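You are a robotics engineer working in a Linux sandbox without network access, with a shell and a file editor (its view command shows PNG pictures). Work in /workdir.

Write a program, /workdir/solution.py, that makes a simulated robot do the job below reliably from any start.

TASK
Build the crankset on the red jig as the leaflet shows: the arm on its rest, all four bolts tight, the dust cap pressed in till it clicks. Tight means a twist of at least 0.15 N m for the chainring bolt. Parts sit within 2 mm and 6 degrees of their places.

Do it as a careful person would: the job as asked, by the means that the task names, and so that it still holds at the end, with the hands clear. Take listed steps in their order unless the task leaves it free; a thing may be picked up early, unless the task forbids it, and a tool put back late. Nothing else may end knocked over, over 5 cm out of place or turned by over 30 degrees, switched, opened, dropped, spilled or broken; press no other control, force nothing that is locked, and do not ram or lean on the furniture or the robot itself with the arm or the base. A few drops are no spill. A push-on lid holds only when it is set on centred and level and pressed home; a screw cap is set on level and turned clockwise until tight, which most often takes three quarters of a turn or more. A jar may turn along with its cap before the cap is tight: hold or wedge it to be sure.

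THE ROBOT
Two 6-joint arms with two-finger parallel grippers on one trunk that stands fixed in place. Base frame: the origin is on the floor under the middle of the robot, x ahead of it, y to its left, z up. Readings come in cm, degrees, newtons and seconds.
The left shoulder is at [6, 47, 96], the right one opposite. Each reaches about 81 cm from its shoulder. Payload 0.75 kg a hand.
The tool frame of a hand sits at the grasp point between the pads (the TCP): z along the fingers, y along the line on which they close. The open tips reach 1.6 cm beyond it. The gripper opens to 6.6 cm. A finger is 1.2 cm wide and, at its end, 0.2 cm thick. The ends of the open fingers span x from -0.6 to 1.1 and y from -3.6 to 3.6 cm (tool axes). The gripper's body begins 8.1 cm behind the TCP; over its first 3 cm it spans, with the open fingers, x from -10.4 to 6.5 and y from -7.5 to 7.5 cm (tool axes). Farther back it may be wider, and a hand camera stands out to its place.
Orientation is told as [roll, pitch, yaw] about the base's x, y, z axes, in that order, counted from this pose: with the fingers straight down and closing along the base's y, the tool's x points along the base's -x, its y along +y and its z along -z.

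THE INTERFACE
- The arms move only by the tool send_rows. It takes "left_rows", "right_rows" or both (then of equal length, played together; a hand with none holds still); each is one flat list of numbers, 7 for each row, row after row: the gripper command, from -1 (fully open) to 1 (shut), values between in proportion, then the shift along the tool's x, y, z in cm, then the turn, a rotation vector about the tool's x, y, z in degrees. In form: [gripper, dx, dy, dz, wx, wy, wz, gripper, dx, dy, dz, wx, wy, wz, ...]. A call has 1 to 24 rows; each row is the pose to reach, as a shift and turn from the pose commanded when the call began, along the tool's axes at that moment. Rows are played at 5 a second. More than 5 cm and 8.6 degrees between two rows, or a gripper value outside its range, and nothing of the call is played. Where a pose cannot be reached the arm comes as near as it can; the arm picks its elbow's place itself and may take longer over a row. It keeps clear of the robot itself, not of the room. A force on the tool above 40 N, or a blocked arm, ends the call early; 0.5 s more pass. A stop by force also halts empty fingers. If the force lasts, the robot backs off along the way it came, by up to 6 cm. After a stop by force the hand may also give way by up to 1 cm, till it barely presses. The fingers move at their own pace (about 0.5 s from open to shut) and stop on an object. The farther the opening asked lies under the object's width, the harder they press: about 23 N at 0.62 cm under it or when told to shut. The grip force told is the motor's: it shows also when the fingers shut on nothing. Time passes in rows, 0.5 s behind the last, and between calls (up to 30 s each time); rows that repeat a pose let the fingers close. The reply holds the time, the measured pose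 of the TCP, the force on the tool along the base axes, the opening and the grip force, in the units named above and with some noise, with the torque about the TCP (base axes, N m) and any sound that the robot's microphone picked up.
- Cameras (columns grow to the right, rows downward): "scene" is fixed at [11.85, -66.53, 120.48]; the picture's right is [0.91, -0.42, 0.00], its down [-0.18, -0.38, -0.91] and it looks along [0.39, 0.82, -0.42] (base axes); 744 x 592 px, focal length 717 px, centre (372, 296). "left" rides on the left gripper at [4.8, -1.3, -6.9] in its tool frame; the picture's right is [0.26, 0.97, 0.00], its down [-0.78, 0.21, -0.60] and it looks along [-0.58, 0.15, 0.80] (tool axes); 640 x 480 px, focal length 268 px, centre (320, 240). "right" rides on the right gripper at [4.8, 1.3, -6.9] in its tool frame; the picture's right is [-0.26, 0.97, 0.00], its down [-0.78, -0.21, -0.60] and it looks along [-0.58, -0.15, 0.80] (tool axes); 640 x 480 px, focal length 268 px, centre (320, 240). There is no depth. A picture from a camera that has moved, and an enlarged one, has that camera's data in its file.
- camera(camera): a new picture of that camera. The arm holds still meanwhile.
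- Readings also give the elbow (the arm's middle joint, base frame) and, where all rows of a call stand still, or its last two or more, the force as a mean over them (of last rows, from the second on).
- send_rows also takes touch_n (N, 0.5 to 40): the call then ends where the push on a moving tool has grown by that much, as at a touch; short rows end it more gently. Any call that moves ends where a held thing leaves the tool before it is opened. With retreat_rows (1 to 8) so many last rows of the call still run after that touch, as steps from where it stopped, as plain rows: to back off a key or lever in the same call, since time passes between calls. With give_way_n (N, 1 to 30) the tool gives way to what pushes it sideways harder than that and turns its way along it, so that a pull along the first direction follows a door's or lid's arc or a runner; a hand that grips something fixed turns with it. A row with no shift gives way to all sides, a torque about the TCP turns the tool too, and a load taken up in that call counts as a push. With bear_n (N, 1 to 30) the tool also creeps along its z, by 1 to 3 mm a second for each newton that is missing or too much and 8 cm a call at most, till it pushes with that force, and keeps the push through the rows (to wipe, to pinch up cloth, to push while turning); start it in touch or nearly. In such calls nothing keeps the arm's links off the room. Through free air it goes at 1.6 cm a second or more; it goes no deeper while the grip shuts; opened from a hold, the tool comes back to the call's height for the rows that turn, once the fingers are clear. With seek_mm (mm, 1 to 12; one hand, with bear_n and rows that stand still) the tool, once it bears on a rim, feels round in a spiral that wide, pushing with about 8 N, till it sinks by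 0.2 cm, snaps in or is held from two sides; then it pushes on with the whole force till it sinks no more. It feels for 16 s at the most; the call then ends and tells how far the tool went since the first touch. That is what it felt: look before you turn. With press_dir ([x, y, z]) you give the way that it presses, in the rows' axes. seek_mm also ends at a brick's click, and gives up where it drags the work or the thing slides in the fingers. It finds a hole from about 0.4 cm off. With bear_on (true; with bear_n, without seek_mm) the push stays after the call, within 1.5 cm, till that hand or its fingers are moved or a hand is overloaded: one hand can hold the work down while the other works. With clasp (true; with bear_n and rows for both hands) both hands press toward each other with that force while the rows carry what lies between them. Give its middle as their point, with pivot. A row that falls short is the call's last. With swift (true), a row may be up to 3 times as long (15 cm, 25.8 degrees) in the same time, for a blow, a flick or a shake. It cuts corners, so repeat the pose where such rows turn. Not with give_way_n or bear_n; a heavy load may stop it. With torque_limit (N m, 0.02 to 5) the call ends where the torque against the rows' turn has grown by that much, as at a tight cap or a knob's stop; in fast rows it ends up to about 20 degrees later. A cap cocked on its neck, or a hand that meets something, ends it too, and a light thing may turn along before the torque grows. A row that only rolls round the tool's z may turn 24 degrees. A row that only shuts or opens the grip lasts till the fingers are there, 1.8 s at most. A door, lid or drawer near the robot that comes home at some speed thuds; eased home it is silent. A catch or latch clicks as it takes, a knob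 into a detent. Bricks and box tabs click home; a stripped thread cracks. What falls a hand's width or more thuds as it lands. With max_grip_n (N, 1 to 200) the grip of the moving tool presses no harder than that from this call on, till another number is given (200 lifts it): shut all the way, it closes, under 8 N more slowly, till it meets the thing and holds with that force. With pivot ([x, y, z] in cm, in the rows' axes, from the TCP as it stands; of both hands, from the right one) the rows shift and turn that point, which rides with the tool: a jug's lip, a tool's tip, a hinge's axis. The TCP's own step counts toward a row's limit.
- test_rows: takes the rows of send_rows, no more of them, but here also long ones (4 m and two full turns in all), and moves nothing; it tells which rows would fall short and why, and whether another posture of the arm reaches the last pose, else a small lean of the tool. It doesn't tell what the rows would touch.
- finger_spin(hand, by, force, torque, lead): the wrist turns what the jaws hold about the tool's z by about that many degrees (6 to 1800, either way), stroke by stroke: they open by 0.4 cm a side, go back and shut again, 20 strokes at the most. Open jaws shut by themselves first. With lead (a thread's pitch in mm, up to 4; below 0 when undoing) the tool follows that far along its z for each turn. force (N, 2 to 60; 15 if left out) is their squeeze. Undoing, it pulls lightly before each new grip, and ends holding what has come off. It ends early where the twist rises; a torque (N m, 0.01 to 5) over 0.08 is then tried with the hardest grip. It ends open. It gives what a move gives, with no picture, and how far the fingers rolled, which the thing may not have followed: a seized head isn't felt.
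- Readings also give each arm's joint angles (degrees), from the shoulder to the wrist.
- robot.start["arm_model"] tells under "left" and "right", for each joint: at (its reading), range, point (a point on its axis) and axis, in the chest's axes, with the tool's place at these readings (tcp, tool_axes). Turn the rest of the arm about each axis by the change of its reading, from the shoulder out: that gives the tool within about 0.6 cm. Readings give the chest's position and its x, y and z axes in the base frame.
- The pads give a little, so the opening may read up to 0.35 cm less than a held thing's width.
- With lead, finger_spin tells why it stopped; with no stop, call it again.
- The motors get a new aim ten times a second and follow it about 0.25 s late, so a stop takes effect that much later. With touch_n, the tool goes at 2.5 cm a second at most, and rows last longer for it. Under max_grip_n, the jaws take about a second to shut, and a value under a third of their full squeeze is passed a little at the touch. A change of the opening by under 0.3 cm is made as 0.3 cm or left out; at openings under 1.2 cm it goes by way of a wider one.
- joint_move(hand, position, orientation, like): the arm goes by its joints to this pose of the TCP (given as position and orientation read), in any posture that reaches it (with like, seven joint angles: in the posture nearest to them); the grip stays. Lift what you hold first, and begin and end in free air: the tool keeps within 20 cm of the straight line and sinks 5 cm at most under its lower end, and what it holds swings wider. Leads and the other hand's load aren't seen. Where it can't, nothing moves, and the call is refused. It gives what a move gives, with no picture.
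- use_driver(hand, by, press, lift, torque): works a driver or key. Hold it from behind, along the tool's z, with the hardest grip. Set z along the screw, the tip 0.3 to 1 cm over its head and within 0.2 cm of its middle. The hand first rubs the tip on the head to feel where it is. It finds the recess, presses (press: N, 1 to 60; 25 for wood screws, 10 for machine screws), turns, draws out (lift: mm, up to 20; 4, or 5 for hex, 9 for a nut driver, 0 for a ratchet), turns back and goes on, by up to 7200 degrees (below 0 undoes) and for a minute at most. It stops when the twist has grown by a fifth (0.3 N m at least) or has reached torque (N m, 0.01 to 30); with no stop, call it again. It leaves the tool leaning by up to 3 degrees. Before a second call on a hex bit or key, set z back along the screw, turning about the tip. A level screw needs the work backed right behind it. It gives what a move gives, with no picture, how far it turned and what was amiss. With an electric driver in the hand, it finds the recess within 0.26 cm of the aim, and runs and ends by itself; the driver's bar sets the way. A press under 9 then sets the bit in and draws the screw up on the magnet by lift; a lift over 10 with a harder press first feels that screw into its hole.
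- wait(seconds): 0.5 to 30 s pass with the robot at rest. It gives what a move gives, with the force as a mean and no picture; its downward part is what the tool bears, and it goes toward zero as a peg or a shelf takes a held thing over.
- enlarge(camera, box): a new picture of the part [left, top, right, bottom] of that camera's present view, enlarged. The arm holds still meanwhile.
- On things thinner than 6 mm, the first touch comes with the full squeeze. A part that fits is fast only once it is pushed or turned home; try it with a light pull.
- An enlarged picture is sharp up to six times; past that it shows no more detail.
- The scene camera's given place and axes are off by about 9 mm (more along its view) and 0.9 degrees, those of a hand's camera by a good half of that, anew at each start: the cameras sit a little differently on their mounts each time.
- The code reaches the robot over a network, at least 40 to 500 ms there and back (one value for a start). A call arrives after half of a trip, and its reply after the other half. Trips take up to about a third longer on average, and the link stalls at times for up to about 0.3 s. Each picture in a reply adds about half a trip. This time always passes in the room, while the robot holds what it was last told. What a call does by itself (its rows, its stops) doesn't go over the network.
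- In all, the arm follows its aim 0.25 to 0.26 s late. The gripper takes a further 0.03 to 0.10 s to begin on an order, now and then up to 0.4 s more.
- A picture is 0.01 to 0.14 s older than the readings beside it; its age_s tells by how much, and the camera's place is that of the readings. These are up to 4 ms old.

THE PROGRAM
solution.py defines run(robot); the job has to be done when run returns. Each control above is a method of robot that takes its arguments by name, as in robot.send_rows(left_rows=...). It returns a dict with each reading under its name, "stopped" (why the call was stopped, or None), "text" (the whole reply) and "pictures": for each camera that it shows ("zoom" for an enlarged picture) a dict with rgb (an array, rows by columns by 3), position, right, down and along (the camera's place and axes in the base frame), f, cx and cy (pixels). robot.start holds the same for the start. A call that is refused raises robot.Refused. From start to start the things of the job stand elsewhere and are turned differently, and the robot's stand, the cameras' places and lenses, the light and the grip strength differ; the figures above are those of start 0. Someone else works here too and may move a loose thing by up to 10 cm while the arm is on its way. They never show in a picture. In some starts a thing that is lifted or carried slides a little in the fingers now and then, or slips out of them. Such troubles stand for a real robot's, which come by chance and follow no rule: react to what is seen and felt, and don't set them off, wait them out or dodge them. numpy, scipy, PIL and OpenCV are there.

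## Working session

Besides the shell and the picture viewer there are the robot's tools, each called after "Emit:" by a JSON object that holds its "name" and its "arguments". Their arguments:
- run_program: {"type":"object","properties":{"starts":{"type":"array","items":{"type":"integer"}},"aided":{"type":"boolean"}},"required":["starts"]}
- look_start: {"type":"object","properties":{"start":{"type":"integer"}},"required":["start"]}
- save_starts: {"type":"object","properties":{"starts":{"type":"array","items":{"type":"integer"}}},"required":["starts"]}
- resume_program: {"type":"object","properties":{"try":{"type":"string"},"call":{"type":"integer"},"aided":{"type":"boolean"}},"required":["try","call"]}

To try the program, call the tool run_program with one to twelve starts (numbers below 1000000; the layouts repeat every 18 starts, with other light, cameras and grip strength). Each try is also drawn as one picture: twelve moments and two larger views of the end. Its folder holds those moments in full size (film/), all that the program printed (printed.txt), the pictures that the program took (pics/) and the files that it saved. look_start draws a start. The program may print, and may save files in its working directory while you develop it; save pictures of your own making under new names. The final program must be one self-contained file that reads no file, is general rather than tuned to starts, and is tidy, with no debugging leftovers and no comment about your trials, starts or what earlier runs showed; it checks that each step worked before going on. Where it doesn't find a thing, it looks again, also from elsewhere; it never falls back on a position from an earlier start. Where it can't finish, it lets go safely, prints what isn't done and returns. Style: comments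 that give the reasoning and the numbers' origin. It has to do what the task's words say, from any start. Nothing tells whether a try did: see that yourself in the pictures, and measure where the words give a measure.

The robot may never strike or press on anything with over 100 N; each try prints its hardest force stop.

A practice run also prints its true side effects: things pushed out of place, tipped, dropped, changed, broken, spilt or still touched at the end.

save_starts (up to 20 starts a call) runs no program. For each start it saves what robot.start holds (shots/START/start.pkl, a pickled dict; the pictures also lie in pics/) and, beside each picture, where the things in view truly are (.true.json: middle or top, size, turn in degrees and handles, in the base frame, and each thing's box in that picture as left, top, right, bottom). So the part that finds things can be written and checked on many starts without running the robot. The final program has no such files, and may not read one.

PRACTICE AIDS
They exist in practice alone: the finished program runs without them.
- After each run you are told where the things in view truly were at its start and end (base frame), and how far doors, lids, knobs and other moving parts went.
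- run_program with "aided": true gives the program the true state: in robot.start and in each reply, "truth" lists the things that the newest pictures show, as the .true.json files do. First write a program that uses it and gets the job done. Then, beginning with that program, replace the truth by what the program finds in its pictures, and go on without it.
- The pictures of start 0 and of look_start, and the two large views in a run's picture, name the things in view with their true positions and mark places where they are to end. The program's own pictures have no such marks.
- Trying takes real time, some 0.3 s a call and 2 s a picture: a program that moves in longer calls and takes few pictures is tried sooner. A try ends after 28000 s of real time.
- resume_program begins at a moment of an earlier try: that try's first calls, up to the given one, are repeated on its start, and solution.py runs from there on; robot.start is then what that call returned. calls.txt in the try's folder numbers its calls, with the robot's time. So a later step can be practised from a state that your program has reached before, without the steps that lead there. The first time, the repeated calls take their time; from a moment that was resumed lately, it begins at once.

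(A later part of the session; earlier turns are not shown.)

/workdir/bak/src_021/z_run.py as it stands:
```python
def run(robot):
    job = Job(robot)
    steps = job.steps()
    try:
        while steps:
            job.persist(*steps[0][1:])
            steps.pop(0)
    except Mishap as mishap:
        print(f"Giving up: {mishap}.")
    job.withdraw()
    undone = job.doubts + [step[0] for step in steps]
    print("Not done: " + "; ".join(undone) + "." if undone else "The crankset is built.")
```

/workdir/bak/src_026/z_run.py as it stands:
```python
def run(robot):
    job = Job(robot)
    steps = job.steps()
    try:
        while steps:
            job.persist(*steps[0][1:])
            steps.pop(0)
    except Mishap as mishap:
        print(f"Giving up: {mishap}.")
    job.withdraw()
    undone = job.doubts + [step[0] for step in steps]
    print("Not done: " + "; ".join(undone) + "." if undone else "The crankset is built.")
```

```bash
cd /workdir; cat src/g_arm.py
```

```text
# ---------------------------------------------------------------------------------------------
# Moving.  Each soft joint stops short of its command by an angle that depends on the way it
# last ran (friction), so commands lead the wanted angle by that much; the leads are learned.
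# ---------------------------------------------------------------------------------------------

FULL_STRETCH = 59.0  # of 60.6 from shoulder to wrist; beyond it, friction reads as over 40 N
PLAY = np.array([0.16, 0.96, 0.5, 0.15, 0.18, 0.18])  # half the friction band of each joint
STILL = np.array([0.02, 0.02, 0.03, 0.05, 0.04, 0.1])  # smaller steps are not worth making
FINE_JOINTS = [1, 3, 4, 5]
STIFFNESS = np.array([43, 265, 227, 10.4, 37, 10.4])  # N m a radian, measured under load
TIP = np.array([0.32, 0.0, 1.6])  # midway between the fingers' ends, in the tool frame


class Mishap(Exception):
    """A step went wrong and may be tried again."""


class Unreachable(Mishap):
    """A step cannot be done from where things are."""


class Arm(Model):
    def __init__(self, robot, side):
        super().__init__(side)
        self.robot = robot
        self.bias, self.opening, self.learned = np.zeros(3), 6.6, np.zeros(6)
        self.heard_click = False
        self.bend = 1  # the wrist is bent down; -1 while it is bent up, for the hex key
        self.table_rise = 0.0  # how much higher than thought this arm has felt the table
        self.take(robot.start)
        self.aim = self.reading
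        self.load = self.held = None  # the part in the fingers, and its pose in the tool frame

    def take(self, reply):
        self.reply = reply
        self.heard_click |= any(word in str(reply.get("heard")) for word in ("click", "snap"))
        self.reading = read_pose(reply, self.side)
        self.width = reply[self.side + "_width"]
        self.q = backward(self.shoulder, shift(*self.bias) @ self.reading)

    @property
    def tool(self):
        return self.true_pose(self.q)

    def strain(self, tools, above=3.0):
        """How awkward each pose is; infinite where it, or the pose `above` it, is out of reach.

        A nearly straight arm or wrist is close to a singularity, where it moves inexactly.
        """
        _, _, elbow, roll, pitch, spin = np.moveaxis(self.joints_for(tools), -1, 0)
        pitch = pitch * self.bend
        out = wrist_of(tools) - self.base
        stretch = np.maximum(norm(out, axis=-1), norm(out + above * UP, axis=-1))
        cost = (((stretch - 54).clip(0) / 3) ** 2 + ((32 - pitch).clip(0) / 10) ** 2
                + (roll / 70) ** 2 + (spin / 110) ** 2)
        return np.where((stretch < FULL_STRETCH - 0.2) & (pitch > 13) & (pitch < 120) & (elbow < 168)
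                        & (np.abs(roll) < 85) & (np.abs(spin) < 160), cost, np.inf)

    def bearing(self, point):
        return np.degrees(np.arctan2(point[1] - self.base[1], point[0] - self.base[0]))

    def slack(self, q):
        """The command under which each joint rests amid its friction band: weight pulls it down."""
        reach = norm((wrist_of(forward(self.shoulder, q)) - self.shoulder)[:2])
        return q + self.learned + np.array([0, -0.025 * reach, -0.5, 0, 0.08, 0])

    def view_from(self, picture):
        """A picture's data tell the hand's pose without the readings' small steady error."""
        view = View(self, picture)
        error = forward(self.shoulder, view.q)[:3, 3] - self.reading[:3, 3] - self.bias
        self.bias = self.bias + (0.15 if self.bias.any() else 1) * error.clip(-0.1, 0.1)
        self.q = view.q
        return view

    def look(self):
        view = self.view_from(self.robot.camera(camera=self.side)["pictures"][self.side])
        self.lens = view.f, view.centre
        return view

    def zoom(self, points, most=6.0):
        """An enlarged picture that just holds these points."""
        f, centre = self.lens
        p = apply(inv(self.tool @ self.mount), np.reshape(points, (-1, 3)))
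        u = centre + f * p[:, :2] / np.maximum(p[:, 2:], 1.0)
        size = np.array([640, 480])
        half = size * np.clip((np.ptp(u, axis=0) / size).max(), 1 / most, 1) / 2
        middle = np.clip((u.min(0) + u.max(0)) / 2, half, size - half)
        box = [int(round(x)) for x in (*(middle - half), *(middle + half))]
        return self.view_from(self.robot.enlarge(camera=self.side, box=box)["pictures"]["zoom"])

    def anchor(self, tool=None):
        """Rows count from a command that is never told; an absolute move makes it known."""
        q = self.slack(self.q if tool is None else self.joints_for(tool))
        aim, mirror = forward(self.shoulder, q), 1 if self.side == "right" else -1
        like = np.insert(q * (mirror, 1, 1, mirror, 1, mirror), 2, 0)  # as the readings count them
        angles = Rotation.from_matrix((aim @ FINGERS_DOWN)[:3, :3]).as_euler("xyz", degrees=True)
        try:
            self.take(self.robot.joint_move(hand=self.side, position=aim[:3, 3].tolist(),
                                            orientation=angles.tolist(), like=like.tolist()))
        except self.robot.Refused as refusal:
            dbg("REFUSED", refusal)  # DEV
            return  # the command as reckoned stays good to some millimetres
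        self.aim = aim

    def send(self, aims, openings=None, **options):
        """Play commanded poses, one to a row or more if it is long, in as few calls as can be."""
        rows, longest = [(self.aim, self.opening)], 3 if options.get("swift") else 1
        for aim, opening in zip(aims, openings or [self.opening] * len(aims)):
            last, step = rows[-1][0], to_steps(inv(rows[-1][0]) @ aim)
            most = 23.5 if norm(step[:5]) < 1e-6 else 8.5  # a mere roll may be faster
            count = int(max(norm(step[:3]) / 4.9, norm(step[3:]) / most) / longest) + 1
            rows += [(last @ from_steps(step * (i + 1) / count), opening) for i in range(count)]
        for first in range(1, len(rows), 24):
            part = rows[first:first + 24]
            numbers = [[np.clip(1 - opening / 3.3, -1, 1), *to_steps(inv(self.aim) @ pose)]
                       for pose, opening in part]
            self.take(self.robot.send_rows(**{self.side + "_rows": np.ravel(numbers).tolist()},
                                           **options))
            self.aim, self.opening = part[-1]
            if self.reply["stopped"]:
                self.aim = forward(self.shoulder, self.slack(self.q))  # it stays where it is
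                raise Mishap(f"the {self.side} arm stopped: {self.reply['stopped']}")

    def between(self, start, end, pace):
        """Poses from start to end, `pace` cm or 2.4 times as many degrees apart at most."""
        move = end[:3, 3] - start[:3, 3]
        spin = to_steps(inv(start) @ end)[3:]
        count = max(norm(move) / pace, norm(spin) / min(7.4, 2.4 * pace))
        # The last steps are short, so that the lagging arm cuts no corner and does not overshoot.
        times = np.arange(1, np.ceil(count) + 1) / max(np.ceil(count), 1) if count > 1 else [1.0]
        if norm(move) > 1.5 and pace > 1:
            times = np.r_[times[:-1], 1 - 0.4 / len(times), 1 - 0.12 / len(times), 1]
        poses = [shift(*(t * move)) @ start @ from_steps(np.r_[0, 0, 0, t * spin]) for t in times]
        for i, pose in enumerate(poses):
            out = wrist_of(pose) - self.base
            poses[i] = shift(*(out * min(0, FULL_STRETCH / norm(out) - 1))) @ pose
        return poses

    def route(self, targets, pace, start=None):
        poses, here = [], self.tool if start is None else start
        for target in targets:
            qa, qb = self.joints_for(here), self.joints_for(target)
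            if abs(qa[5] - qb[5]) > 140:  # the short way round might pass the wrist's stop
                middle = self.true_pose((qa + qb) / 2)
                middle[:3, 3] = (here[:3, 3] + target[:3, 3]) / 2
                poses, here = poses + self.between(here, middle, pace), middle
            poses, here = poses + self.between(here, target, pace), target
        return poses

    def commands(self, poses):
        """Commands that lead each joint by its friction, and the way in which each ran last."""
        aims, turning_point, way = [], self.q.copy(), np.zeros(6)
        for pose in poses:
            q = self.joints_for(pose)
            step = q - turning_point
            runs = (np.abs(step) > STILL) | (step * way > 0)
            way = np.where(runs, np.sign(step), way)
            turning_point = np.where(runs, q, turning_point)
            aims.append(forward(self.shoulder, self.slack(q) + way * PLAY))
        return aims, way

    def go(self, *targets, pace=3.6, opening=None, free=True):
        """Straight lines through the targets.  In free air, what is missed is learned."""
        before, poses = self.q, self.route(targets, pace)
        aims, way = self.commands(poses)
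        self.opening = self.opening if opening is None else opening
        self.send(aims)
        if free:
            wanted = self.joints_for(poses[-1])
            ran = (way != 0) & (np.abs(wanted - before) > 0.3)
            self.learned = self.learned + 0.3 * ran * np.clip(wanted - self.q, -1.5, 1.5)
            self.robot.notes.append(("go", self.side, before, wanted, self.q, way, backward(self.shoulder, self.aim), self.reply["time"], self.load and self.load.kind.name))  # DEV

    def travel(self, blocks, *targets, opening=None):
        """Up, over and down to the first target, just high enough for the hand and its load."""
        balls = hand_balls(max(self.width, opening or 0))
        if self.load:
            bulk = underside(self.load.kind.blocks)
            balls = np.vstack([balls, np.c_[apply(self.held, bulk[:, :3]), bulk[:, 3]]])
        ends = self.tool, targets[0]
        margin = min(1.5, clearance(blocks, balls, ends).max())
        for level in TABLE + np.arange(2, 24, 1.5):
            corners = [raised(end, level - end[2, 3]) if end[2, 3] < level else end for end in ends]
            crossing = corners[:1] + self.route(corners[1:], 1.5, corners[0])
            if clearance(blocks, balls, crossing).min() >= margin:
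                break
        # The arm trails its command and cuts corners, so it goes a little higher on a long way.
        extra = min(1.5, 0.15 * norm(ends[0][:2, 3] - ends[1][:2, 3]))
        corners = [raised(end, level + extra - end[2, 3]) for end in ends if end[2, 3] < level + extra]
        self.go(*corners, *targets, opening=opening)

    def fine_step(self, point, miss):
        """Joint steps that shift `point` (tool frame) and turn the heading by `miss`.

        The waist and the elbow stay put: their long levers make their steps too coarse.
        """
        tool, slopes, step = self.tool, [], np.zeros(6)
        for joint in FINE_JOINTS:
            other = self.true_pose(self.q + 0.01 * np.eye(6)[joint])
            slopes.append(self.miss(other, point, tool) / 0.01)
        step[FINE_JOINTS] = np.linalg.solve(np.array(slopes).T, miss)
        return step

    def miss(self, target, point, tool=None):
        """The shift of `point` and the turn about the upright that lead to the target."""
        tool = self.tool if tool is None else tool
        return np.r_[apply(target, point) - apply(tool, point), to_steps(target @ inv(tool))[5]]

    def settle(self, target, tolerance):
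        """Trim the fingers' ends onto a target; tolerance: (sideways, upright)."""
        tapper, miss = Tapper(self, target, TIP), self.miss(target, TIP)
        for _ in range(4):
            if norm(miss[:2]) < tolerance[0] and abs(miss[2]) < tolerance[1]:
                break
            miss = tapper.tap(0.2, 0.0)
            tapper.deepen(-0.7 * miss[2])
        return miss

    def grip(self, opening, **options):
        self.opening = opening
        self.send([self.aim], **options)

    def roll(self, angle, **options):
        """Turn the last joint alone, clockwise seen from behind."""
        self.send([self.aim @ turn(2, angle * share) for share in (1 / 3, 2 / 3, 1)], **options)

    def relax(self):
        """Stop pressing: command each joint to where it is."""
        self.send([forward(self.shoulder, self.slack(self.q))])

    def bear_down(self, force):
        """Push straight down with the fingers' ends, then let up.

        Each joint is bent by just its share of the force; a command that merely lay deeper would
        push sideways as well.  A friction of up to 8 N fades while the push lasts.
        """
        q, tip = self.q, apply(self.tool, TIP)
        levers = np.array([(tip - apply(self.true_pose(q + step), TIP))[2]
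                           for step in 0.01 * np.eye(6)]) / np.radians(0.01) / 100
        bend = np.degrees(force * levers / STIFFNESS) + PLAY * np.clip(levers / 0.05, -1, 1)
        self.send([forward(self.shoulder, self.slack(q) + share * bend)
                   for share in (0.2, 0.4, 0.55, 0.7, 0.85, 1, 1, 1, 1, 1, 0.6, 0.3, 0)])

    def viewpoint(self, blocks, point, distance, swing=0.0, lean=0.0):
        """A pose that points at `point`, as near as may be to this distance, swing and lean."""
        wishes = [(distance + back, swing + aside, more) for back in (0, 3, 7, 12)
                  for aside in range(-45, 46, 15) for more in LEANS]
        poses = np.array([reach_to(point, self.bearing(point) + s, k, d) for d, s, k in wishes])
        cost = 0.3 * self.strain(poses) + (((wishes - np.array([distance, swing, lean]))
                                            / (3, 25, 15)) ** 2).sum(1)
        cost[clearance(blocks, hand_balls(self.opening), poses) < 1.2] = np.inf
        if not np.isfinite(cost.min()):
            raise Unreachable(f"the {self.side} hand cannot look there")
        return poses[np.argmin(cost)]


def reach_to(point, heading, lean, back=0.0):
    """The tool pose with the fingers' ends at `point`, or `back` short of it."""
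    return shift(*point) @ tool_axes(heading, lean) @ shift(*(-TIP - back * UP))


def raised(pose, height):
    return shift(0, 0, height) @ pose


class Tapper:
    """Sets a held part down again and again.  Each move lands some 0.5 mm off at random, more
    than most fits allow, so the mean miss is trimmed away and a lucky tap goes in."""

    def __init__(self, arm, target, point):
        self.arm, self.point, self.target, self.count = arm, point, target, 0
        self.command = arm.slack(arm.q + arm.fine_step(point, arm.miss(target, point)))
        self.down = arm.fine_step(point, [0, 0, -1, 0])
        self.last = arm.slack(arm.q)

    def aim_at(self, target):
        self.command = self.command + self.arm.fine_step(
            self.point, self.arm.miss(target, self.point, self.target))
        self.target = target

    def level(self, depth, way, command=None):
        command = self.command if command is None else command
        return command + depth * self.down + way * PLAY[1] * np.eye(6)[1]

    def deepen(self, depth):
        self.command = self.command + depth * self.down

    def play(self, commands):
        self.arm.send([forward(self.arm.shoulder, c) for c in commands])
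        return self.arm.miss(self.target, self.point)

    def land(self):
        """Come down onto a surface near the target, with some 3 N, and let up at once.

        The last of the way is the shoulder's alone, so that a stopped hand does not creep.
        """
        sink = np.degrees(1 / norm((self.target[:3, 3] - self.arm.base)[:2])) * np.eye(6)[1]
        rows = [self.level(-0.4, 1) + depth * sink for depth in (0, 0.3, 0.55, 0.8, 0.8)]
        return self.play([self.level(-0.8, 1)] + rows + [self.level(-0.4, 0) + 0.4 * sink])

    def tap(self, lift, press):
        """Up by `lift`, over, and down till `press` under the target; gives what is missing."""
        rows = [self.level(-lift, -1, self.last)] * (self.count > 0) + [self.level(-lift, -1)]
        miss = self.play(rows + [self.level(depth, 1) for depth in (-lift / 2, min(press, 0.05), press)])
        self.last, self.count = self.command, self.count + 1
        gain = max(0.35, 0.9 / self.count)
        self.command = self.command + self.arm.fine_step(self.point, miss * (gain, gain, 0, gain))
        dbg("     tap", turn(2, -self.arm.q[0])[:3, :3] @ miss[:3] * 10, miss[3])  # DEV
        return miss

    def feel(self, press):
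        """Tap till two taps end equally deep, so on a surface; gives its depth under the target."""
        total = 0.0
        for i in range(5):
            depth = self.tap(0.3, press)[2]
            self.aim_at(raised(self.target, -depth))
            total += depth
            if i and abs(depth) < 0.08:
                break
        return total
```

```bash
cd /workdir; cat src/h_survey.py src/i_handle.py
```

```text
# ---------------------------------------------------------------------------------------------
# Finding the jig, the boards and the parts.
# ---------------------------------------------------------------------------------------------

# Views for calibration, in the slab's frame: (point, distance, swing, lean).  They turn each
# wrist joint well both ways.
JIG_SIGHTS = (((5, 0, 1), 16, 0, 8), ((1, 0, 4), 7, 45, 0), ((1, 0, 4), 7, -45, 0),
              ((0, 0, 4), 6, 0, 25))
BOARD_SIGHTS = (((0, 0, 2), 22, -25, 10), ((-9, -3, 2), 12, 20, 0), ((6, -5, 2), 14, -45, 0),
                ((-4, -4, 2), 13, -20, 28))
TABLE_GRID = np.stack(np.meshgrid(np.arange(15.0, 85), np.arange(-65.0, 75), TABLE), -1)[:, :, 0]
LEVEL_HAND = reach_to(np.array([48.0, -50.0, TABLE + 30]), -4, 85)  # room to turn the wrist up
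GOOD_SHARE = 0.5  # a part in plain view shows 0.7 to 0.95 of its edges, anything else under 0.4


def specks(view, blocks):
    """Pixels of small things on the table or the boards, the most striking first.

    On a top view of the picture, a small thing has edges in all directions, unlike a board's rim
    or a shadow; the weaker direction is its score.  What the blocks hide is left out.
    """
    hidden = finger_cover(view)
    for points in map(corners_of, blocks):
        if apply(inv(view.camera), points)[:, 2].min() > 1:
            outline = cv2.convexHull(view.pixels(points).clip(-9999, 9999).astype(np.int32))
            cv2.fillConvexPoly(hidden, outline, 1)
    eye, line = view.camera[:3, 3], np.arange(-36, 36, 0.15)
    grid = np.stack(np.meshgrid(line + eye[0], line + eye[1], TABLE + 1), -1)[:, :, 0]
    u = view.pixels(grid)
    clear = 1 - cv2.dilate(hidden, np.ones((5, 5), np.uint8)).astype(np.float32)
    seen = ((sample(clear, u, cv2.BORDER_CONSTANT) > 0.99) & ((grid - eye) @ view.camera[:3, 2] > 3)
            & (norm(grid - eye, axis=-1) < 1.8 * (eye[2] - TABLE))).astype(np.float32)
    top = sample(view.image, u)
    top /= cv2.GaussianBlur(top.mean(2) + 0.05, (0, 0), 10)[..., None]
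    gx, gy = (cv2.Sobel(top, -1, *k, scale=1 / 8) * cv2.erode(seen, None)[..., None]
              for k in ((1, 0), (0, 1)))
    xx, xy, yy = (cv2.GaussianBlur(a.sum(2), (0, 0), 3.5) for a in (gx * gx, gx * gy, gy * gy))
    score = np.sqrt(np.maximum((xx + yy) / 2 - np.hypot((xx - yy) / 2, xy), 0))
    score += 0.2 * cv2.GaussianBlur(sample(is_orange(view).astype(np.float32), u) * seen, (0, 0), 6)
    peaks = (score == cv2.dilate(score, np.ones((15, 15), np.uint8))) & (seen > 0) & (score > 0.04)
    return u[peaks][np.argsort(-score[peaks])]


def match(view, kind, guess, radius):
    """The best fit of a part that lies about level within `radius` of a guess, turned any way."""
    if kind.small:
        yaws, spread = np.arange(0, kind.period, 20), (0.08, 0.08, 0.07, 0.1, 0.1, 8)
    else:
        yaws, spread = np.arange(0, kind.period, 4), (0.2, 0.2, 0.2, 0.5, 1.5, 2)
    spread = np.array(spread) * (1, 1, 1, 1, 1, 0.001 if kind.round else 1)
    poses = scan(view, kind.shape, guess, radius, yaws, 5 if kind.period == 360 else 3)
    return max((find(view, kind.shape, pose, spread) for pose in poses), key=lambda f: f.share)


class Part:
    def __init__(self, kind, pose):
        self.kind, self.pose, self.lost, self.fitted = kind, pose, False, False


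class Finder:
    """The two arms, and what is known of the room."""

    def __init__(self, robot):
        self.robot = robot
        self.left, self.right = self.arms = Arm(robot, "left"), Arm(robot, "right")
        self.slabs, self.fixtures, self.furniture, self.parts = TABLE_BLOCK, np.zeros((0, 8)), {}, []
        self.bare = np.zeros(TABLE_GRID.shape[:2], np.uint8)

    def furnish(self, name, pose, blocks):
        """Enter the jig or a board, or move it."""
        self.furniture[name] = placed(pose, blocks)
        self.slabs = np.vstack([TABLE_BLOCK] + [group[:1] for group in self.furniture.values()])
        self.fixtures = np.vstack([group[1:] for group in self.furniture.values()])

    def things(self, without=None):
        """The blocks of all that stands on the slabs, but for parts in hand and one more."""
        skip = (without, self.left.load, self.right.load)
        return np.vstack([self.fixtures] + [placed(p.pose, p.kind.blocks) for p in self.parts
                                            if p not in skip and not p.lost])

    def room(self, without=None):
        return np.vstack([self.slabs, self.things(without)])

    def ground(self, point):
        return max(slab[7] for slab in self.slabs if within(slab, point)[0] or slab[7] == TABLE)

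    def park(self, arm):
        """Fold an arm away before its own shoulder, out of the other's reach."""
        home = reach_to(np.array([29.0, 1.06 * arm.shoulder[1], TABLE + 22]), 0, 0)
        if arm.bend < 0:
            arm.go(raised(arm.tool, 5), LEVEL_HAND)
            arm.bend = 1
            arm.anchor(home)
        if norm(arm.tool[:3, 3] - home[:3, 3]) > 3:
            arm.travel(self.room(), home)

    def use(self, arm):
        self.park(self.right if arm is self.left else self.left)

    def look_from(self, arm, point, distance, swing=0.0):
        """The camera sees a wide band across the point that the fingers aim at, 14 cm deep."""
        self.use(arm)
        arm.opening = 6.6
        arm.travel(self.room(), arm.viewpoint(self.room(), point, distance, swing))
        return arm.look()

    def learn_arm(self, arm, colour, shape, corners, top, blocks, sights):
        """Calibrate an arm on a slab; gives the slab's pose."""
        view = arm.view_from(self.robot.start["pictures"][arm.side])
        arm.lens = view.f, view.centre
        fingers = seat_camera(view)
        balance_colours(view)
        for station in (None, (38, 0.3), (38, 0.7), (38, 0.0), (48, 0.4)):
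            arm.set_offsets(np.zeros(6))
            if station:
                view = self.look_from(arm, (station[0], station[1] * arm.shoulder[1], TABLE), 28)
            pose, fits = slab_guess(view, colour, corners, top), []
            if pose is None:
                continue
            for sight, loose in zip((None,) + sights, [(4, 2.5), (1.5, 1)] + [(0.5, 0.4)] * 3):
                if sight:
                    room = np.vstack([self.room(), placed(pose, blocks)])
                    arm.travel(room, arm.viewpoint(room, apply(pose, sight[0]), *sight[1:]))
                    view = arm.look()
                fits.append(find_slab(view, colour, shape, corners, top, pose, *loose))
                if fits[-1].share < 0.15:
                    break
                pose, misses = calibrate(arm, fingers, fits, pose)
            else:
                dbg(arm.side, arm.offsets, pose[:3, 3], round(yaw_of(pose), 1), np.array(misses), np.array([f.share for f in fits]))  # DEV
                if np.median(misses) < 1.0:  # pixels
                    arm.set_level(TABLE - pose[2, 3])
                    return flat(*pose[:2, 3], TABLE, yaw_of(pose))
        raise Mishap(f"the {arm.side} hand's camera finds no board to go by")

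    def sight(self, arm, part, radius):
        """Fit a part that is within `radius` of where it is thought to be."""
        kind, guess = part.kind, part.pose
        if kind.small:
            view = arm.zoom(ball(apply(guess, kind.middle), kind.size + radius))
            found = match(view, kind, guess, radius)
        else:
            view = arm.look()
            found = find(view, kind.shape, guess, (radius / 2, radius / 2, 0.15, 0.5, 1.5, 3 * radius),
                         count=900)
        show("sight", view, (kind.shape, found.pose))  # DEV
        dbg("  sight", kind.name, found.share, to_steps(inv(guess) @ found.pose))  # DEV
        return found

    def map_table(self, view):
        green = sample(is_green(view) & (1 - finger_cover(view)), view.pixels(TABLE_GRID),
                       cv2.BORDER_CONSTANT)
        self.bare |= green & (norm(TABLE_GRID - view.camera[:3, 3], axis=-1) < 50)

    def small_parts(self, view, kinds, zone):
        """Enlarge the specks of a view that lie in a zone; yields the new parts of these kinds."""
        pixels = specks(view, self.things())
        for pixel in pixels[within(zone, view.on_level(pixels, TABLE + 1))][:7]:
            # The speck may lie on any slab that its ray meets.
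            places = [(*view.on_level(pixel, z + 0.6)[:2], z) for z in np.unique(self.slabs[:, 7])]
            places = [p for p in places if abs(self.ground(p) - p[2]) < 0.01] or places
            if clearance(self.things(), np.array([(0, 0, 0.6, 0)]), shift(*places[0])) < 0.3:
                continue
            zoom = view.arm.zoom(np.vstack([ball(p + 0.6 * UP, 2.3) for p in places]))
            found, form = max(((match(zoom, form, shift(*p), 1.0), form) for p in places
                               for kind in kinds for form in kind.forms), key=lambda x: x[0].share)
            show("speck", zoom, (form.shape, found.pose))  # DEV
            dbg("  speck", form.name, form is form.upright, found.share, found.seen, found.pose[:3, 3])  # DEV
            if found.share > GOOD_SHARE and found.seen > 50:
                x, y, z = found.pose[:3, 3]
                level = min(places, key=lambda p: abs(p[2] - z))[2]
                yield Part(form, flat(x, y, level, yaw_of(found.pose)))

    def large_part(self, view, kind, guess, radius):
        """A ring or the crank near a guess: on its stand, or else on a board or the table."""
        for z in (guess[2, 3], TABLE + BOARD_TOP, TABLE):
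            found = match(view, kind, raised(guess, z - guess[2, 3]), radius)
            show("large", view, (kind.shape, found.pose))  # DEV
            dbg("  large", kind.name, found.share, found.seen, found.pose[:3, 3], yaw_of(found.pose))  # DEV
            if found.share > GOOD_SHARE and found.seen > 100:
                return Part(kind, found.pose)
        return None

    def search(self, part, radius=13.0):
        """Look for a part from ever other sides, about where it last was."""
        kind, last = part.kind.upright, apply(part.pose, part.kind.middle) * (1, 1, 0) + TABLE * UP
        arms = sorted(self.arms, key=lambda arm: norm(last - arm.base))
        for back, swing in ((2, 0), (-7, 0), (11, 0), (2, 45), (2, -45)):
            for arm in [arm for arm in arms if norm(last - arm.base) < 80]:
                try:
                    view = self.look_from(arm, last - polar(back, arm.bearing(last) + swing), 18, swing)
                except Unreachable:
                    continue
                if kind.small:
                    found = next(self.small_parts(view, [kind], pillar(*last[:2], radius, 0, 0)), None)
                else:
                    found = self.large_part(view, kind, part.pose, radius)
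                if found:
                    part.kind, part.pose, part.lost = found.kind, found.pose, False
                    return
        raise Unreachable(f"the {kind.name} is nowhere to be seen")


# ---------------------------------------------------------------------------------------------
# Handling parts: choosing a grasp, taking a part, and setting it down.
# ---------------------------------------------------------------------------------------------

GAP = 1.2  # the fingers open this much wider than the part
PADS = shift(0.32, 0, 1.2)  # where the pads bear, in the tool frame
DETOUR = 2.5  # what setting a part down on the way costs, next to the grasps' awkwardness


def transfers(kind, here, there):
    """The cost of each grasp from here to there, for each turn that leaves the part the same."""
    steps = range(0, len(HEADINGS), kind.period // HEADING_STEP)
    return here[..., None, :, :] + np.stack([np.roll(there, -k, -2) for k in steps], -3)


def cheapest(kind, here, there):
    return transfers(kind, here, there).min((-3, -2, -1))


class Handler(Finder):
    def grasp_costs(self, arm, part, poses, gap=GAP):
        """What each of a part's grasps costs, with the part at this pose or at each of these."""
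        kind = part.kind
        tools = poses[..., None, None, :, :] @ kind.grasps[kind.taken]
        cost = arm.strain(tools) + (LEANS / 30) ** 2
        ok = np.isfinite(cost)
        if ok.any():
            room, balls = self.room(part), hand_balls(kind.width + gap)
            ends = balls[:, 2] > 0
            body = clearance(room, balls[~ends], tools[ok])
            clear = np.minimum(body, clearance(room, balls[ends], tools[ok]) + 0.1) > 0
            cost[ok] += np.where(clear, 2 * (1 - body).clip(0) ** 2, np.inf)
        table = np.full(poses.shape[:-2] + kind.grasps.shape[:2], np.inf)
        table[..., kind.taken, :] = cost
        return table

    def plan(self, arm, part, goal):
        """The best grasp for a transfer, and the goal turned as that grasp needs it."""
        kind = part.kind
        total = transfers(kind, *(self.grasp_costs(arm, part, pose) for pose in (part.pose, goal)))
        k, i, j = np.unravel_index(np.argmin(total), total.shape)
        if not np.isfinite(total[k, i, j]):
            raise Mishap(f"the {kind.name} cannot be reached")
        dbg("  plan", arm.side, total[k, i, j], "lean", LEANS[j])  # DEV
        return kind.grasps[i, j], goal @ turn(2, k * kind.period)

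    def spots(self, part, arms):
        """Poses on bare table that suit these arms, and what their want of room costs."""
        kind = part.kind
        bare = cv2.morphologyEx(self.bare, cv2.MORPH_CLOSE, np.ones((5, 5), np.uint8))
        rim = cv2.distanceTransform(np.pad(bare, 1), cv2.DIST_L2, 5)[1:-1, 1:-1]
        places = TABLE_GRID[::2, ::2][rim[::2, ::2] > 2.5]
        far = np.max([np.abs(norm((places - arm.base)[:, :2], axis=1) - 45) for arm in arms], 0)
        places, far = places[far < 27], far[far < 27]
        yaws = np.arange(0, 360, 15) if kind.period == 360 else [0]
        poses = np.array([flat(*p, yaw) @ shift(-kind.middle[0]) for p in places for yaw in yaws])
        if not len(poses):
            raise Unreachable("no bare place on the table has been seen")
        outline = underside(kind.blocks) + (0, 0, 0.5, 0)
        cells = (outline[:, :2] @ poses[:, :2, :2].transpose(0, 2, 1) + poses[:, None, :2, 3]
                 - TABLE_GRID[0, 0, :2])
        free = np.minimum(clearance(self.room(part)[1:], outline, poses),
                          sample(rim, cells, cv2.BORDER_CONSTANT).min(1) - 0.5)
        cost = np.where(free > 0.7, 0.3 * (3.5 - free).clip(0) ** 2, np.inf)
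        best = np.argsort(np.repeat(far, len(yaws)) + 2 * cost)[:1400 // kind.taken.sum()]
        return poses[best], cost[best]

    def bring_in_reach(self, part, goal):
        """Only the left arm reaches the jig.  Where it cannot well take the part there in one
        grasp, either arm first moves the part to a better place on the table."""
        kind, left = part.kind, self.left
        there = self.grasp_costs(left, part, goal)
        direct = cheapest(kind, self.grasp_costs(left, part, part.pose), there)
        if direct < there.min() + DETOUR + 1:
            return
        spots, cost = self.spots(part, self.arms)
        onward = cost + cheapest(kind, self.grasp_costs(left, part, spots), there) + DETOUR
        totals = np.array([onward + cheapest(kind, self.grasp_costs(arm, part, part.pose),
                                             self.grasp_costs(arm, part, spots)) for arm in self.arms])
        k, i = np.unravel_index(np.argmin(totals), totals.shape)
        dbg("  direct", direct, "relay", totals[k, i], self.arms[k].side, spots[i][:3, 3], yaw_of(spots[i]))  # DEV
        if totals[k, i] < direct:
            self.move(self.arms[k], part, spots[i])
        elif not np.isfinite(direct):
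            raise Unreachable(f"the {kind.name} cannot be brought to its place")

    def stand_up(self, part):
        """A lying part is taken leaning to one side and put down leaning to the other.  Where the
        hand cannot lean that way, it first lays the part down in a better direction."""
        kind, options = part.kind, []
        for arm in self.arms:
            spots, cost = self.spots(part, [arm])
            here, laid = (self.grasp_costs(arm, part, poses) for poses in (part.pose, spots))
            stood = spots[:, None] @ kind.stood
            there = (self.grasp_costs(arm, part, stood) + cost[:, None, None, None]
                     + 3 * np.linspace(0, 1, len(kind.stood))[:, None, None] ** 2)
            direct = cheapest(kind, here, there)
            i, j = np.unravel_index(np.argmin(direct), direct.shape)
            options.append((direct[i, j], arm, stood[i, j], spots[i]))
            turned = cheapest(kind, here, laid) + cheapest(kind, laid, there.min((0, 1))) + cost
            options.append((turned.min() + DETOUR, arm, spots[np.argmin(turned)], None))
        cost, arm, goal, standing = min(options, key=lambda option: option[0])
        dbg("  stand up", [round(o[0], 1) for o in options], goal[:3, 3])  # DEV
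        if not np.isfinite(cost):
            raise Unreachable(f"the lying {kind.name} cannot be stood up")
        self.move(arm, part, goal)
        if standing is not None:
            part.kind, part.pose = kind.upright, standing

    def move(self, arm, part, goal):
        self.set_down(arm, self.pick(arm, part, goal))

    def look_at_load(self, arm, view):
        """Fit the part in the fingers; it may have slid along the pads and swung between them."""
        kind, pads = arm.load.kind, inv(arm.held) @ PADS
        spin, best = 0.01 if kind.round else 1.0, None
        for slide, swing in ((0.1, 2), (0.4, 9)):
            rock = 7 if kind is SPACER else 0.3 + 0.3 * swing  # a spacer is held along two lines
            found = find(view, about(kind.shape, pads), view.tool @ PADS,
                         (slide, 0.03 + 0.2 * slide, slide, rock, swing, spin), count=400 + 100 * swing)
            dbg("  load", found.share, to_steps(inv(view.tool @ PADS) @ found.pose))  # DEV
            if best is None or found.share > best.share + 0.08:
                best = found
            if best.share > 0.65:
                break
        arm.held = inv(view.tool) @ best.pose @ inv(pads)
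        show("load", view, (kind.shape, view.tool @ arm.held))  # DEV

    def holds(self, arm, kind):
        """The pads give a little, and a bolt's head has flats."""
        return -0.45 < arm.width - kind.width < 0.25

    def pick(self, arm, part, goal):
        """Take a part so that it can be set at `goal`; gives the goal as the grasp needs it turned."""
        kind = part.kind
        self.use(arm)
        grasp, _ = self.plan(arm, part, goal)
        arm.travel(self.room(), raised(part.pose @ grasp, 3.5), opening=kind.width + GAP)
        found = self.sight(arm, part, 1.2)
        if found.share < GOOD_SHARE:
            part.lost = True
            raise Mishap(f"the {kind.name} is not where it was")
        part.pose = raised(found.pose, part.pose[2, 3] - found.pose[2, 3])
        grasp, goal = self.plan(arm, part, goal)
        target = found.pose @ grasp
        arm.go(raised(target, 3.0), raised(target, 1.5), target, pace=2.5)
        miss = arm.settle(target, (0.2, kind.depth_tolerance))
        arm.grip(0)
        dbg("  gripped", miss, "width", arm.width, arm.reply[arm.side + "_grip_force"])  # DEV
        if not self.holds(arm, kind):
            raise Mishap(f"the {kind.name} is not in the fingers")
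        held = inv(arm.tool) @ found.pose
        arm.load, arm.held = part, shift(0, (inv(grasp) - held)[1, 3], 0) @ held
        arm.go(raised(target, 1.0), raised(target, 2.2), pace=1.2, free=False)
        return goal

    def let_go(self, arm):
        """Open the fingers and rise clear."""
        part, start = arm.load, arm.tool
        part.pose, arm.load = start @ arm.held, None
        arm.grip(part.kind.width + GAP)
        arm.go(raised(start, 1.2), raised(start, 3.0), pace=1.5, free=False)

    def view_of_load(self, arm, *more):
        """A picture of the part in the fingers and of these points, as large as they allow."""
        kind = arm.load.kind
        if not self.holds(arm, kind):
            raise Mishap(f"the {kind.name} has slipped from the fingers")
        if not kind.small:
            return arm.look()
        middle = apply(arm.tool @ arm.held, kind.middle)
        return arm.zoom(np.vstack([ball(middle, kind.size + 0.3), *more]))

    def set_down(self, arm, goal):
        """Put the part in the fingers on the table."""
        part = arm.load
        arm.travel(self.room(), raised(goal @ inv(arm.held), 1.5 + arm.table_rise))
        self.look_at_load(arm, self.view_of_load(arm))
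        tapper = Tapper(arm, raised(goal @ inv(arm.held), arm.table_rise), arm.held[:3, 3])
        for _ in range(4):
            depth = tapper.land()[2]
            dbg("  down", depth, arm.table_rise, arm.reply[arm.side + "_contact_force"])  # DEV
            if depth < 0.2:
                break
            tapper.aim_at(raised(tapper.target, -depth))  # it has met nothing yet
        if part.kind.small and part.kind is part.kind.upright:
            arm.table_rise = np.clip((arm.tool @ arm.held - goal)[2, 3], -0.5, 0.6)
        self.let_go(arm)
        part.pose = flat(*part.pose[:2, 3], goal[2, 3], yaw_of(part.pose))

    def insert(self, arm, goal, entry, landmark, place, aside=(0, 0, 0), ledge=None):
        """Bring the part in the fingers into a close fit that begins `entry` over its seat `goal`.

        The part and a landmark (a shape at `place`) are measured in one picture, taken with the
        part a little `aside` where it would hide the landmark.  Pictures tell heights only within
        2 mm; where that will not do, the part first feels a `ledge`, a point told from the fit's
        mouth.  Gives the Tapper that got it in.
        """
        kind, seat = arm.load.kind, goal
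        for attempt, short in enumerate((0.04, 0.08, 0.0, 0.04, 0.12, -0.04)):
            hover = shift(*aside) @ raised(seat, entry + 1.0) @ inv(arm.held)
            if attempt:
                arm.go(raised(arm.tool, 1.0), hover, pace=1.0, free=False)
            else:
                arm.travel(self.room(), raised(hover, 1.5), hover)
            view = self.view_of_load(arm, ball(raised(seat, entry)[:3, 3], kind.size + 0.4))
            self.look_at_load(arm, view)
            found = find(view, landmark, place, (0.08, 0.08, 0.05, 0.1, 0.1, 0.3))
            show("mark", view, (kind.shape, view.tool @ arm.held), (landmark, found.pose))  # DEV
            dbg("  mark", found.share, to_steps(inv(place) @ found.pose), "tilt", tilt_of(view.tool @ arm.held))  # DEV
            if found.share < 0.17:  # the part hides much of it: 0.3 and more is usual
                raise Mishap(f"the place for the {kind.name} is not where it was")
            seat = flat(*found.pose[:3, 3], yaw_of(found.pose)) @ inv(place) @ goal
            # Under load the hand creeps outward, so the aim is a little short, and it is varied.
            mouth = shift(*polar(-short, arm.q[0], entry)) @ seat
            if kind.round:
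                mouth = flat(*mouth[:3, 3], yaw_of(arm.tool @ arm.held))
            if any(aside) or tilt_of(arm.tool @ arm.held) > 1:
                arm.go(raised(mouth, 0.8) @ inv(arm.held), pace=1.0)
            tapper = Tapper(arm, mouth @ inv(arm.held), arm.held[:3, 3])
            if ledge is not None:
                tapper.aim_at(shift(*ledge) @ tapper.target)
                felt = tapper.feel(0.35)
                dbg("  ledge", felt)  # DEV
                tapper.aim_at(shift(*-ledge) @ tapper.target)
            for _ in range(5):
                depth = tapper.tap(0.3, 0.4)[2]
                if depth > 0.15:
                    return tapper
                if depth < -0.12:  # it has not come down yet
                    tapper.deepen(-depth)
        raise Mishap(f"the {kind.name} does not go in")
```

```bash
cd /workdir; cat src/j_key.py src/z_run.py
```

```text
# ---------------------------------------------------------------------------------------------
# The hex key.  Only the right arm reaches its holder and only the left one the jig, so it is
# handed over: the right hand takes the handle's end from the side, the left its middle.  The left
# hand leans, so that its camera sees the tip past the handle and so that it reaches farther.
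# ---------------------------------------------------------------------------------------------

HANDLE = shift(z=HANDLE_HEIGHT)
RIGHT_ON_KEY = grasp_at(np.array([-2.3, 0, 10.45]), 0, 82)
LEFT_ON_KEY = [shift(-0.3) @ HANDLE @ tool_axes(180, lean) @ shift(-0.32, 0, -0.9)
               for lean in range(28, 45, 4)]
MEETING = flat(32, 1, TABLE + 11, 68)  # easy for both arms, and the tip clears the crankset
KEY_OPENING = KEY.width + 2.0
TWIST = 0.3  # N m: twice what is asked, since the wrist's friction blurs the reading by 0.05
TWIST_STEPS = np.arange(4, 41, 4)  # the key's play and all that gives add up to some 25 degrees


class Mechanic(Handler):
    def __init__(self, robot):
        super().__init__(robot)
        self.board = self.key_grasp = self.left_to_right = None

    def take_key(self):
        arm, stand = self.right, self.board @ KEY_STAND
        self.park(self.left)
        if arm.bend > 0:
            self.park(arm)
            arm.bend = -1
            arm.anchor(LEVEL_HAND)
        target = stand @ RIGHT_ON_KEY
        arm.go(raised(target, 8), raised(target, 3.5), opening=KEY_OPENING)
        arm.go(raised(target, 2), raised(target, 1), target, pace=1.5)
        arm.grip(0)
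        dbg("  key gripped", arm.miss(target, TIP), arm.width)  # DEV
        if not self.holds(arm, KEY):
            raise Mishap("the hex key is not in the fingers")
        arm.load, arm.held = Part(KEY, stand), inv(arm.tool) @ stand
        arm.go(raised(arm.tool, 2), raised(arm.tool, 6), raised(arm.tool, 10), pace=1.5, free=False)

    def see_key(self, guess, spread):
        """The key's pose, as the left camera sees it."""
        view = self.left.look()
        found = find(view, about(key_shape, HANDLE), guess @ HANDLE,
                     (spread, spread, spread, 1, 1.5, 1.5), count=1200)
        show("key", view, (key_shape, found.pose @ inv(HANDLE)))  # DEV
        dbg("  key", found.share, to_steps(inv(guess @ HANDLE) @ found.pose))  # DEV
        if found.share < 0.4:
            raise Mishap("the hex key is not to be seen")
        return found.pose @ inv(HANDLE)

    def pass_key(self, giver, taker, key, grasp):
        """The taker comes along its fingers; the giver lets go only when the taker holds."""
        taker.go(key @ grasp @ shift(z=-2), key @ grasp, pace=1.5)
        taker.grip(0)
        dbg("  passed", to_steps(inv(taker.tool) @ key @ grasp), taker.width)  # DEV
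        if not self.holds(taker, KEY):
            raise Mishap("the hex key was not handed over")
        # The pads square the handle, but leave it where it was along them.
        off = to_steps(inv(taker.tool) @ key @ grasp) * (1, 0, 1, 0, 1, 0)
        taker.load, taker.held, giver.load = giver.load, from_steps(off) @ inv(grasp), None
        giver.grip(KEY_OPENING)
        giver.go(giver.tool @ shift(z=-2), giver.tool @ shift(z=-5), pace=2, free=False)

    def twist_costs(self, top, grasp, yaws):
        """How awkward it is to twist the key on a bolt's head, beginning at each of these yaws."""
        tools = np.array([[flat(*top, yaw - turned) @ grasp for turned in (0, 15, 30)] for yaw in yaws])
        return self.left.strain(tools, 0.5).max(1)

    def key_to_left(self, tops):
        """The left hand takes the key with the lean that suits the bolts' heads at `tops`."""
        left, right = self.arms
        if not right.load:
            raise Unreachable("the hex key is not at hand")
        yaws = np.arange(0, 360, 10)
        grasp = min(LEFT_ON_KEY, key=lambda g: sum(
            self.twist_costs(top, g, yaws).reshape(6, -1).min(0).clip(0, 9).mean() for top in tops))
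        right.go(MEETING @ inv(right.held))
        key = right.tool @ right.held
        left.go(raised(key @ grasp @ shift(z=-7), 3), key @ grasp @ shift(z=-7), opening=KEY_OPENING)
        key = self.see_key(key, 0.6)
        left.go(key @ grasp @ shift(z=-5))
        key = self.see_key(key, 0.15)
        self.key_grasp, self.left_to_right = grasp, right.tool @ right.held @ inv(key)
        self.pass_key(right, left, key, grasp)
        right.go(right.tool @ shift(z=-6))

    def see_head(self, view, bolt):
        """The pose of a seated bolt, with x toward a corner of its recess."""
        found = find(view, head_shape, bolt, (0.12, 0.12, 0.05, 0.1, 0.1, 0.01))
        if found.share < 0.4:
            raise Mishap("a bolt's head is not to be seen")
        poses = np.array([found.pose @ turn(2, yaw) for yaw in range(0, 60, 3)])
        scores = [likeness(view, view.edges_of(recess_shape, pose), pose[None], 1)[0] for pose in poses]
        found = fit([view], lambda eye: np.vstack([head_shape(eye), recess_shape(eye)]),
                    poses[np.argmax(scores)], (0.03, 0.03, 0.02, 0.1, 0.1, 3), (3, 2, 2))
        dbg("  head", found.share, max(scores), found.pose[:3, 3] - bolt[:3, 3], "phase", yaw_of(found.pose) % 60)  # DEV
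        return flat(*found.pose[:3, 3], yaw_of(found.pose))

    def see_tip(self, view):
        """The key sways in the fingers, about the pads."""
        arm = self.left
        pads = inv(arm.held) @ PADS
        found = find(view, about(key_shape, pads), view.tool @ PADS, (0.005, 0.005, 0.005, 0.5, 0.8, 0.01))
        dbg("  tip", found.share, to_steps(inv(view.tool @ PADS) @ found.pose))  # DEV
        if found.share > 0.4:
            arm.held = inv(view.tool) @ found.pose @ inv(pads)

    def seat_key(self, part):
        """Tap the key into a bolt's recess, 0.38 cm deep.  Head and tip are measured in one picture,
        which leaves the tip's place along the line of sight open; a touch on the head tells that."""
        arm, yaw = self.left, None
        for spin in (0, 2.5, -2.5, 0, 5, -5):
            for _ in range(3):
                top = apply(part.pose, BOLT_LENGTH * UP)
                yaws = np.arange(0, 360, 10) if yaw is None else yaw_of(part.pose) + np.arange(0, 360, 60)
                cost = self.twist_costs(top, inv(arm.held), yaws)
                if not np.isfinite(cost.min()):
                    raise Unreachable("the hex key does not reach a bolt")
                last, yaw = yaw, yaws[np.argmin(cost)]
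                hover = flat(*(top + 1.4 * UP), yaw + spin) @ inv(arm.held)
                if last is None:
                    arm.travel(self.room(), raised(hover, 1.5), hover)
                    self.look_at_load(arm, self.view_of_load(arm))
                else:
                    arm.go(raised(arm.tool, max(0, hover[2, 3] - arm.tool[2, 3])), hover, pace=2, free=False)
                view = arm.zoom(np.vstack([ball(top, 1.1), ball(apply(arm.tool @ arm.held, UP), 1.2)]))
                part.pose = self.see_head(view, part.pose)
                self.see_tip(view)
                show("aim", view, (key_shape, view.tool @ arm.held), (head_shape, part.pose), (recess_shape, part.pose))  # DEV
                if abs(wrap(yaw_of(part.pose) - yaw, 60)) < 4 and last is not None:
                    break
            top, yaw = apply(part.pose, BOLT_LENGTH * UP), yaw + wrap(yaw_of(part.pose) - yaw, 60)
            sight = top - view.camera[:3, 3]
            ledge = shift(*(0.3 * sight * (1, 1, 0) / norm(sight[:2])))
            mouth = flat(*top, yaw + spin)
            arm.go(raised(ledge @ mouth, 0.7) @ inv(arm.held), pace=1.0)
            tapper = Tapper(arm, ledge @ mouth @ inv(arm.held), arm.held[:3, 3])
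            depth = tapper.feel(0.3)
            arm.held = shift(*(arm.tool[:3, :3].T @ sight * depth / sight[2])) @ arm.held
            dbg("  felt", depth, "tilt", tilt_of(arm.tool @ arm.held))  # DEV
            show("touch", arm.zoom(ball(top, 1.3)), (key_shape, arm.tool @ arm.held), (head_shape, part.pose))  # DEV
            tapper.point = arm.held[:3, 3]
            tapper.aim_at(mouth @ inv(arm.held))
            for _ in range(7):
                if tapper.tap(0.3, 0.4)[2] > 0.2:
                    return
                show("tap", arm.zoom(ball(top, 1.3)), (key_shape, arm.tool @ arm.held), (head_shape, part.pose))  # DEV
        raise Mishap("the hex key does not go into a bolt")

    def twist_key(self):
        """Turn the seated key step by step, ease it off and draw it out; gives the highest twist.

        The last wrist joint bears the twist, less by the cosine of the hand's lean.
        """
        arm, start = self.left, self.left.tool
        tip, width, twists = shift(*apply(start, arm.held[:3, 3])), arm.width, []

        def hand(angle, height):
            return raised(tip @ turn(2, -angle) @ inv(tip) @ start, height)

        def twist_at(aim):
            arm.send([aim] * 3)
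            dbg("   twist", np.dot(arm.reply["left_ft_torque"], arm.tool[:3, 2]) / start[2, 2], "w", arm.width, "yaw", yaw_of(arm.tool @ arm.held), "lag", backward(arm.shoulder, aim)[5] - arm.q[5], apply(arm.tool, arm.held[:3, 3]) - tip[:3, 3], TRUTH(tip[:3, 3]))  # DEV
            return np.dot(arm.reply["left_ft_torque"], arm.tool[:3, 2]) / start[2, 2]

        for angle, aim in zip(TWIST_STEPS, arm.commands([hand(a, -0.25) for a in TWIST_STEPS])[0]):
            twists.append(twist_at(aim))
            if twists[-1] > TWIST or arm.width > width + 0.15:  # the handle pries the fingers apart
                break
        show("twisted", arm.zoom(ball(tip[:3, 3], 1.3)), (key_shape, arm.tool @ arm.held))  # DEV
        for angle in angle - np.arange(4, 21, 3):
            if twist_at(arm.commands([hand(angle, -0.1)])[0][0]) < 0.03:
                break
        arm.go(hand(angle, 0.4), hand(angle, 1.8), pace=0.4, free=False)
        dbg("   out", TRUTH(tip[:3, 3]))  # DEV
        return max(twists)

    def key_to_right(self):
        left, right = self.arms
        if not left.load:
            return
        meeting = inv(self.left_to_right) @ MEETING
        left.travel(self.room(), meeting @ inv(left.held))
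        self.look_at_load(left, self.view_of_load(left))
        key = self.left_to_right @ left.tool @ left.held
        right.go(key @ RIGHT_ON_KEY @ shift(z=-5), opening=KEY_OPENING)
        self.pass_key(left, right, key, RIGHT_ON_KEY)
        key = self.see_key(inv(self.left_to_right) @ right.tool @ right.held, 0.15)
        right.held = inv(right.tool) @ self.left_to_right @ key

    def return_key(self):
        arm, stand = self.right, self.board @ KEY_STAND
        if not arm.load:
            return
        self.park(self.left)
        home = stand @ inv(arm.held)
        arm.go(raised(home, 10), raised(home, HOLDER_DEPTH + 1))
        for aside in [np.zeros(3)] * 3 + list(polar(0.1 * np.sqrt(np.arange(2, 20)), 137.5 * np.arange(18))):
            over = shift(*aside) @ raised(home, HOLDER_DEPTH)
            arm.go(raised(over, 0.6), raised(over, -0.8), pace=0.4, free=False)
            miss = arm.miss(raised(over, -0.8), arm.held[:3, 3])
            dbg("  key tap", miss)  # DEV
            if miss[2] > -0.35:
                break
        else:
            raise Mishap("the hex key does not go into its holder")
        arm.go(raised(home, 0.3), pace=1.0, free=False)
        arm.load = None
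        arm.grip(KEY_OPENING)
        arm.go(raised(arm.tool, 3), raised(arm.tool, 6), free=False)


def run(robot):
    job = Job(robot)
    steps, undone = job.steps(), []
    for i, (text, vital, *step) in enumerate(steps):
        try:
            job.persist(*step)
        except Mishap as mishap:
            print(f"Giving up on {text}: {mishap}.")
            undone += [later[0] for later in steps[i:]] if vital else [text]
            if vital:
                break
    job.withdraw()
    print("Not done: " + "; ".join(undone) + "." if undone else "The crankset is built.")
```

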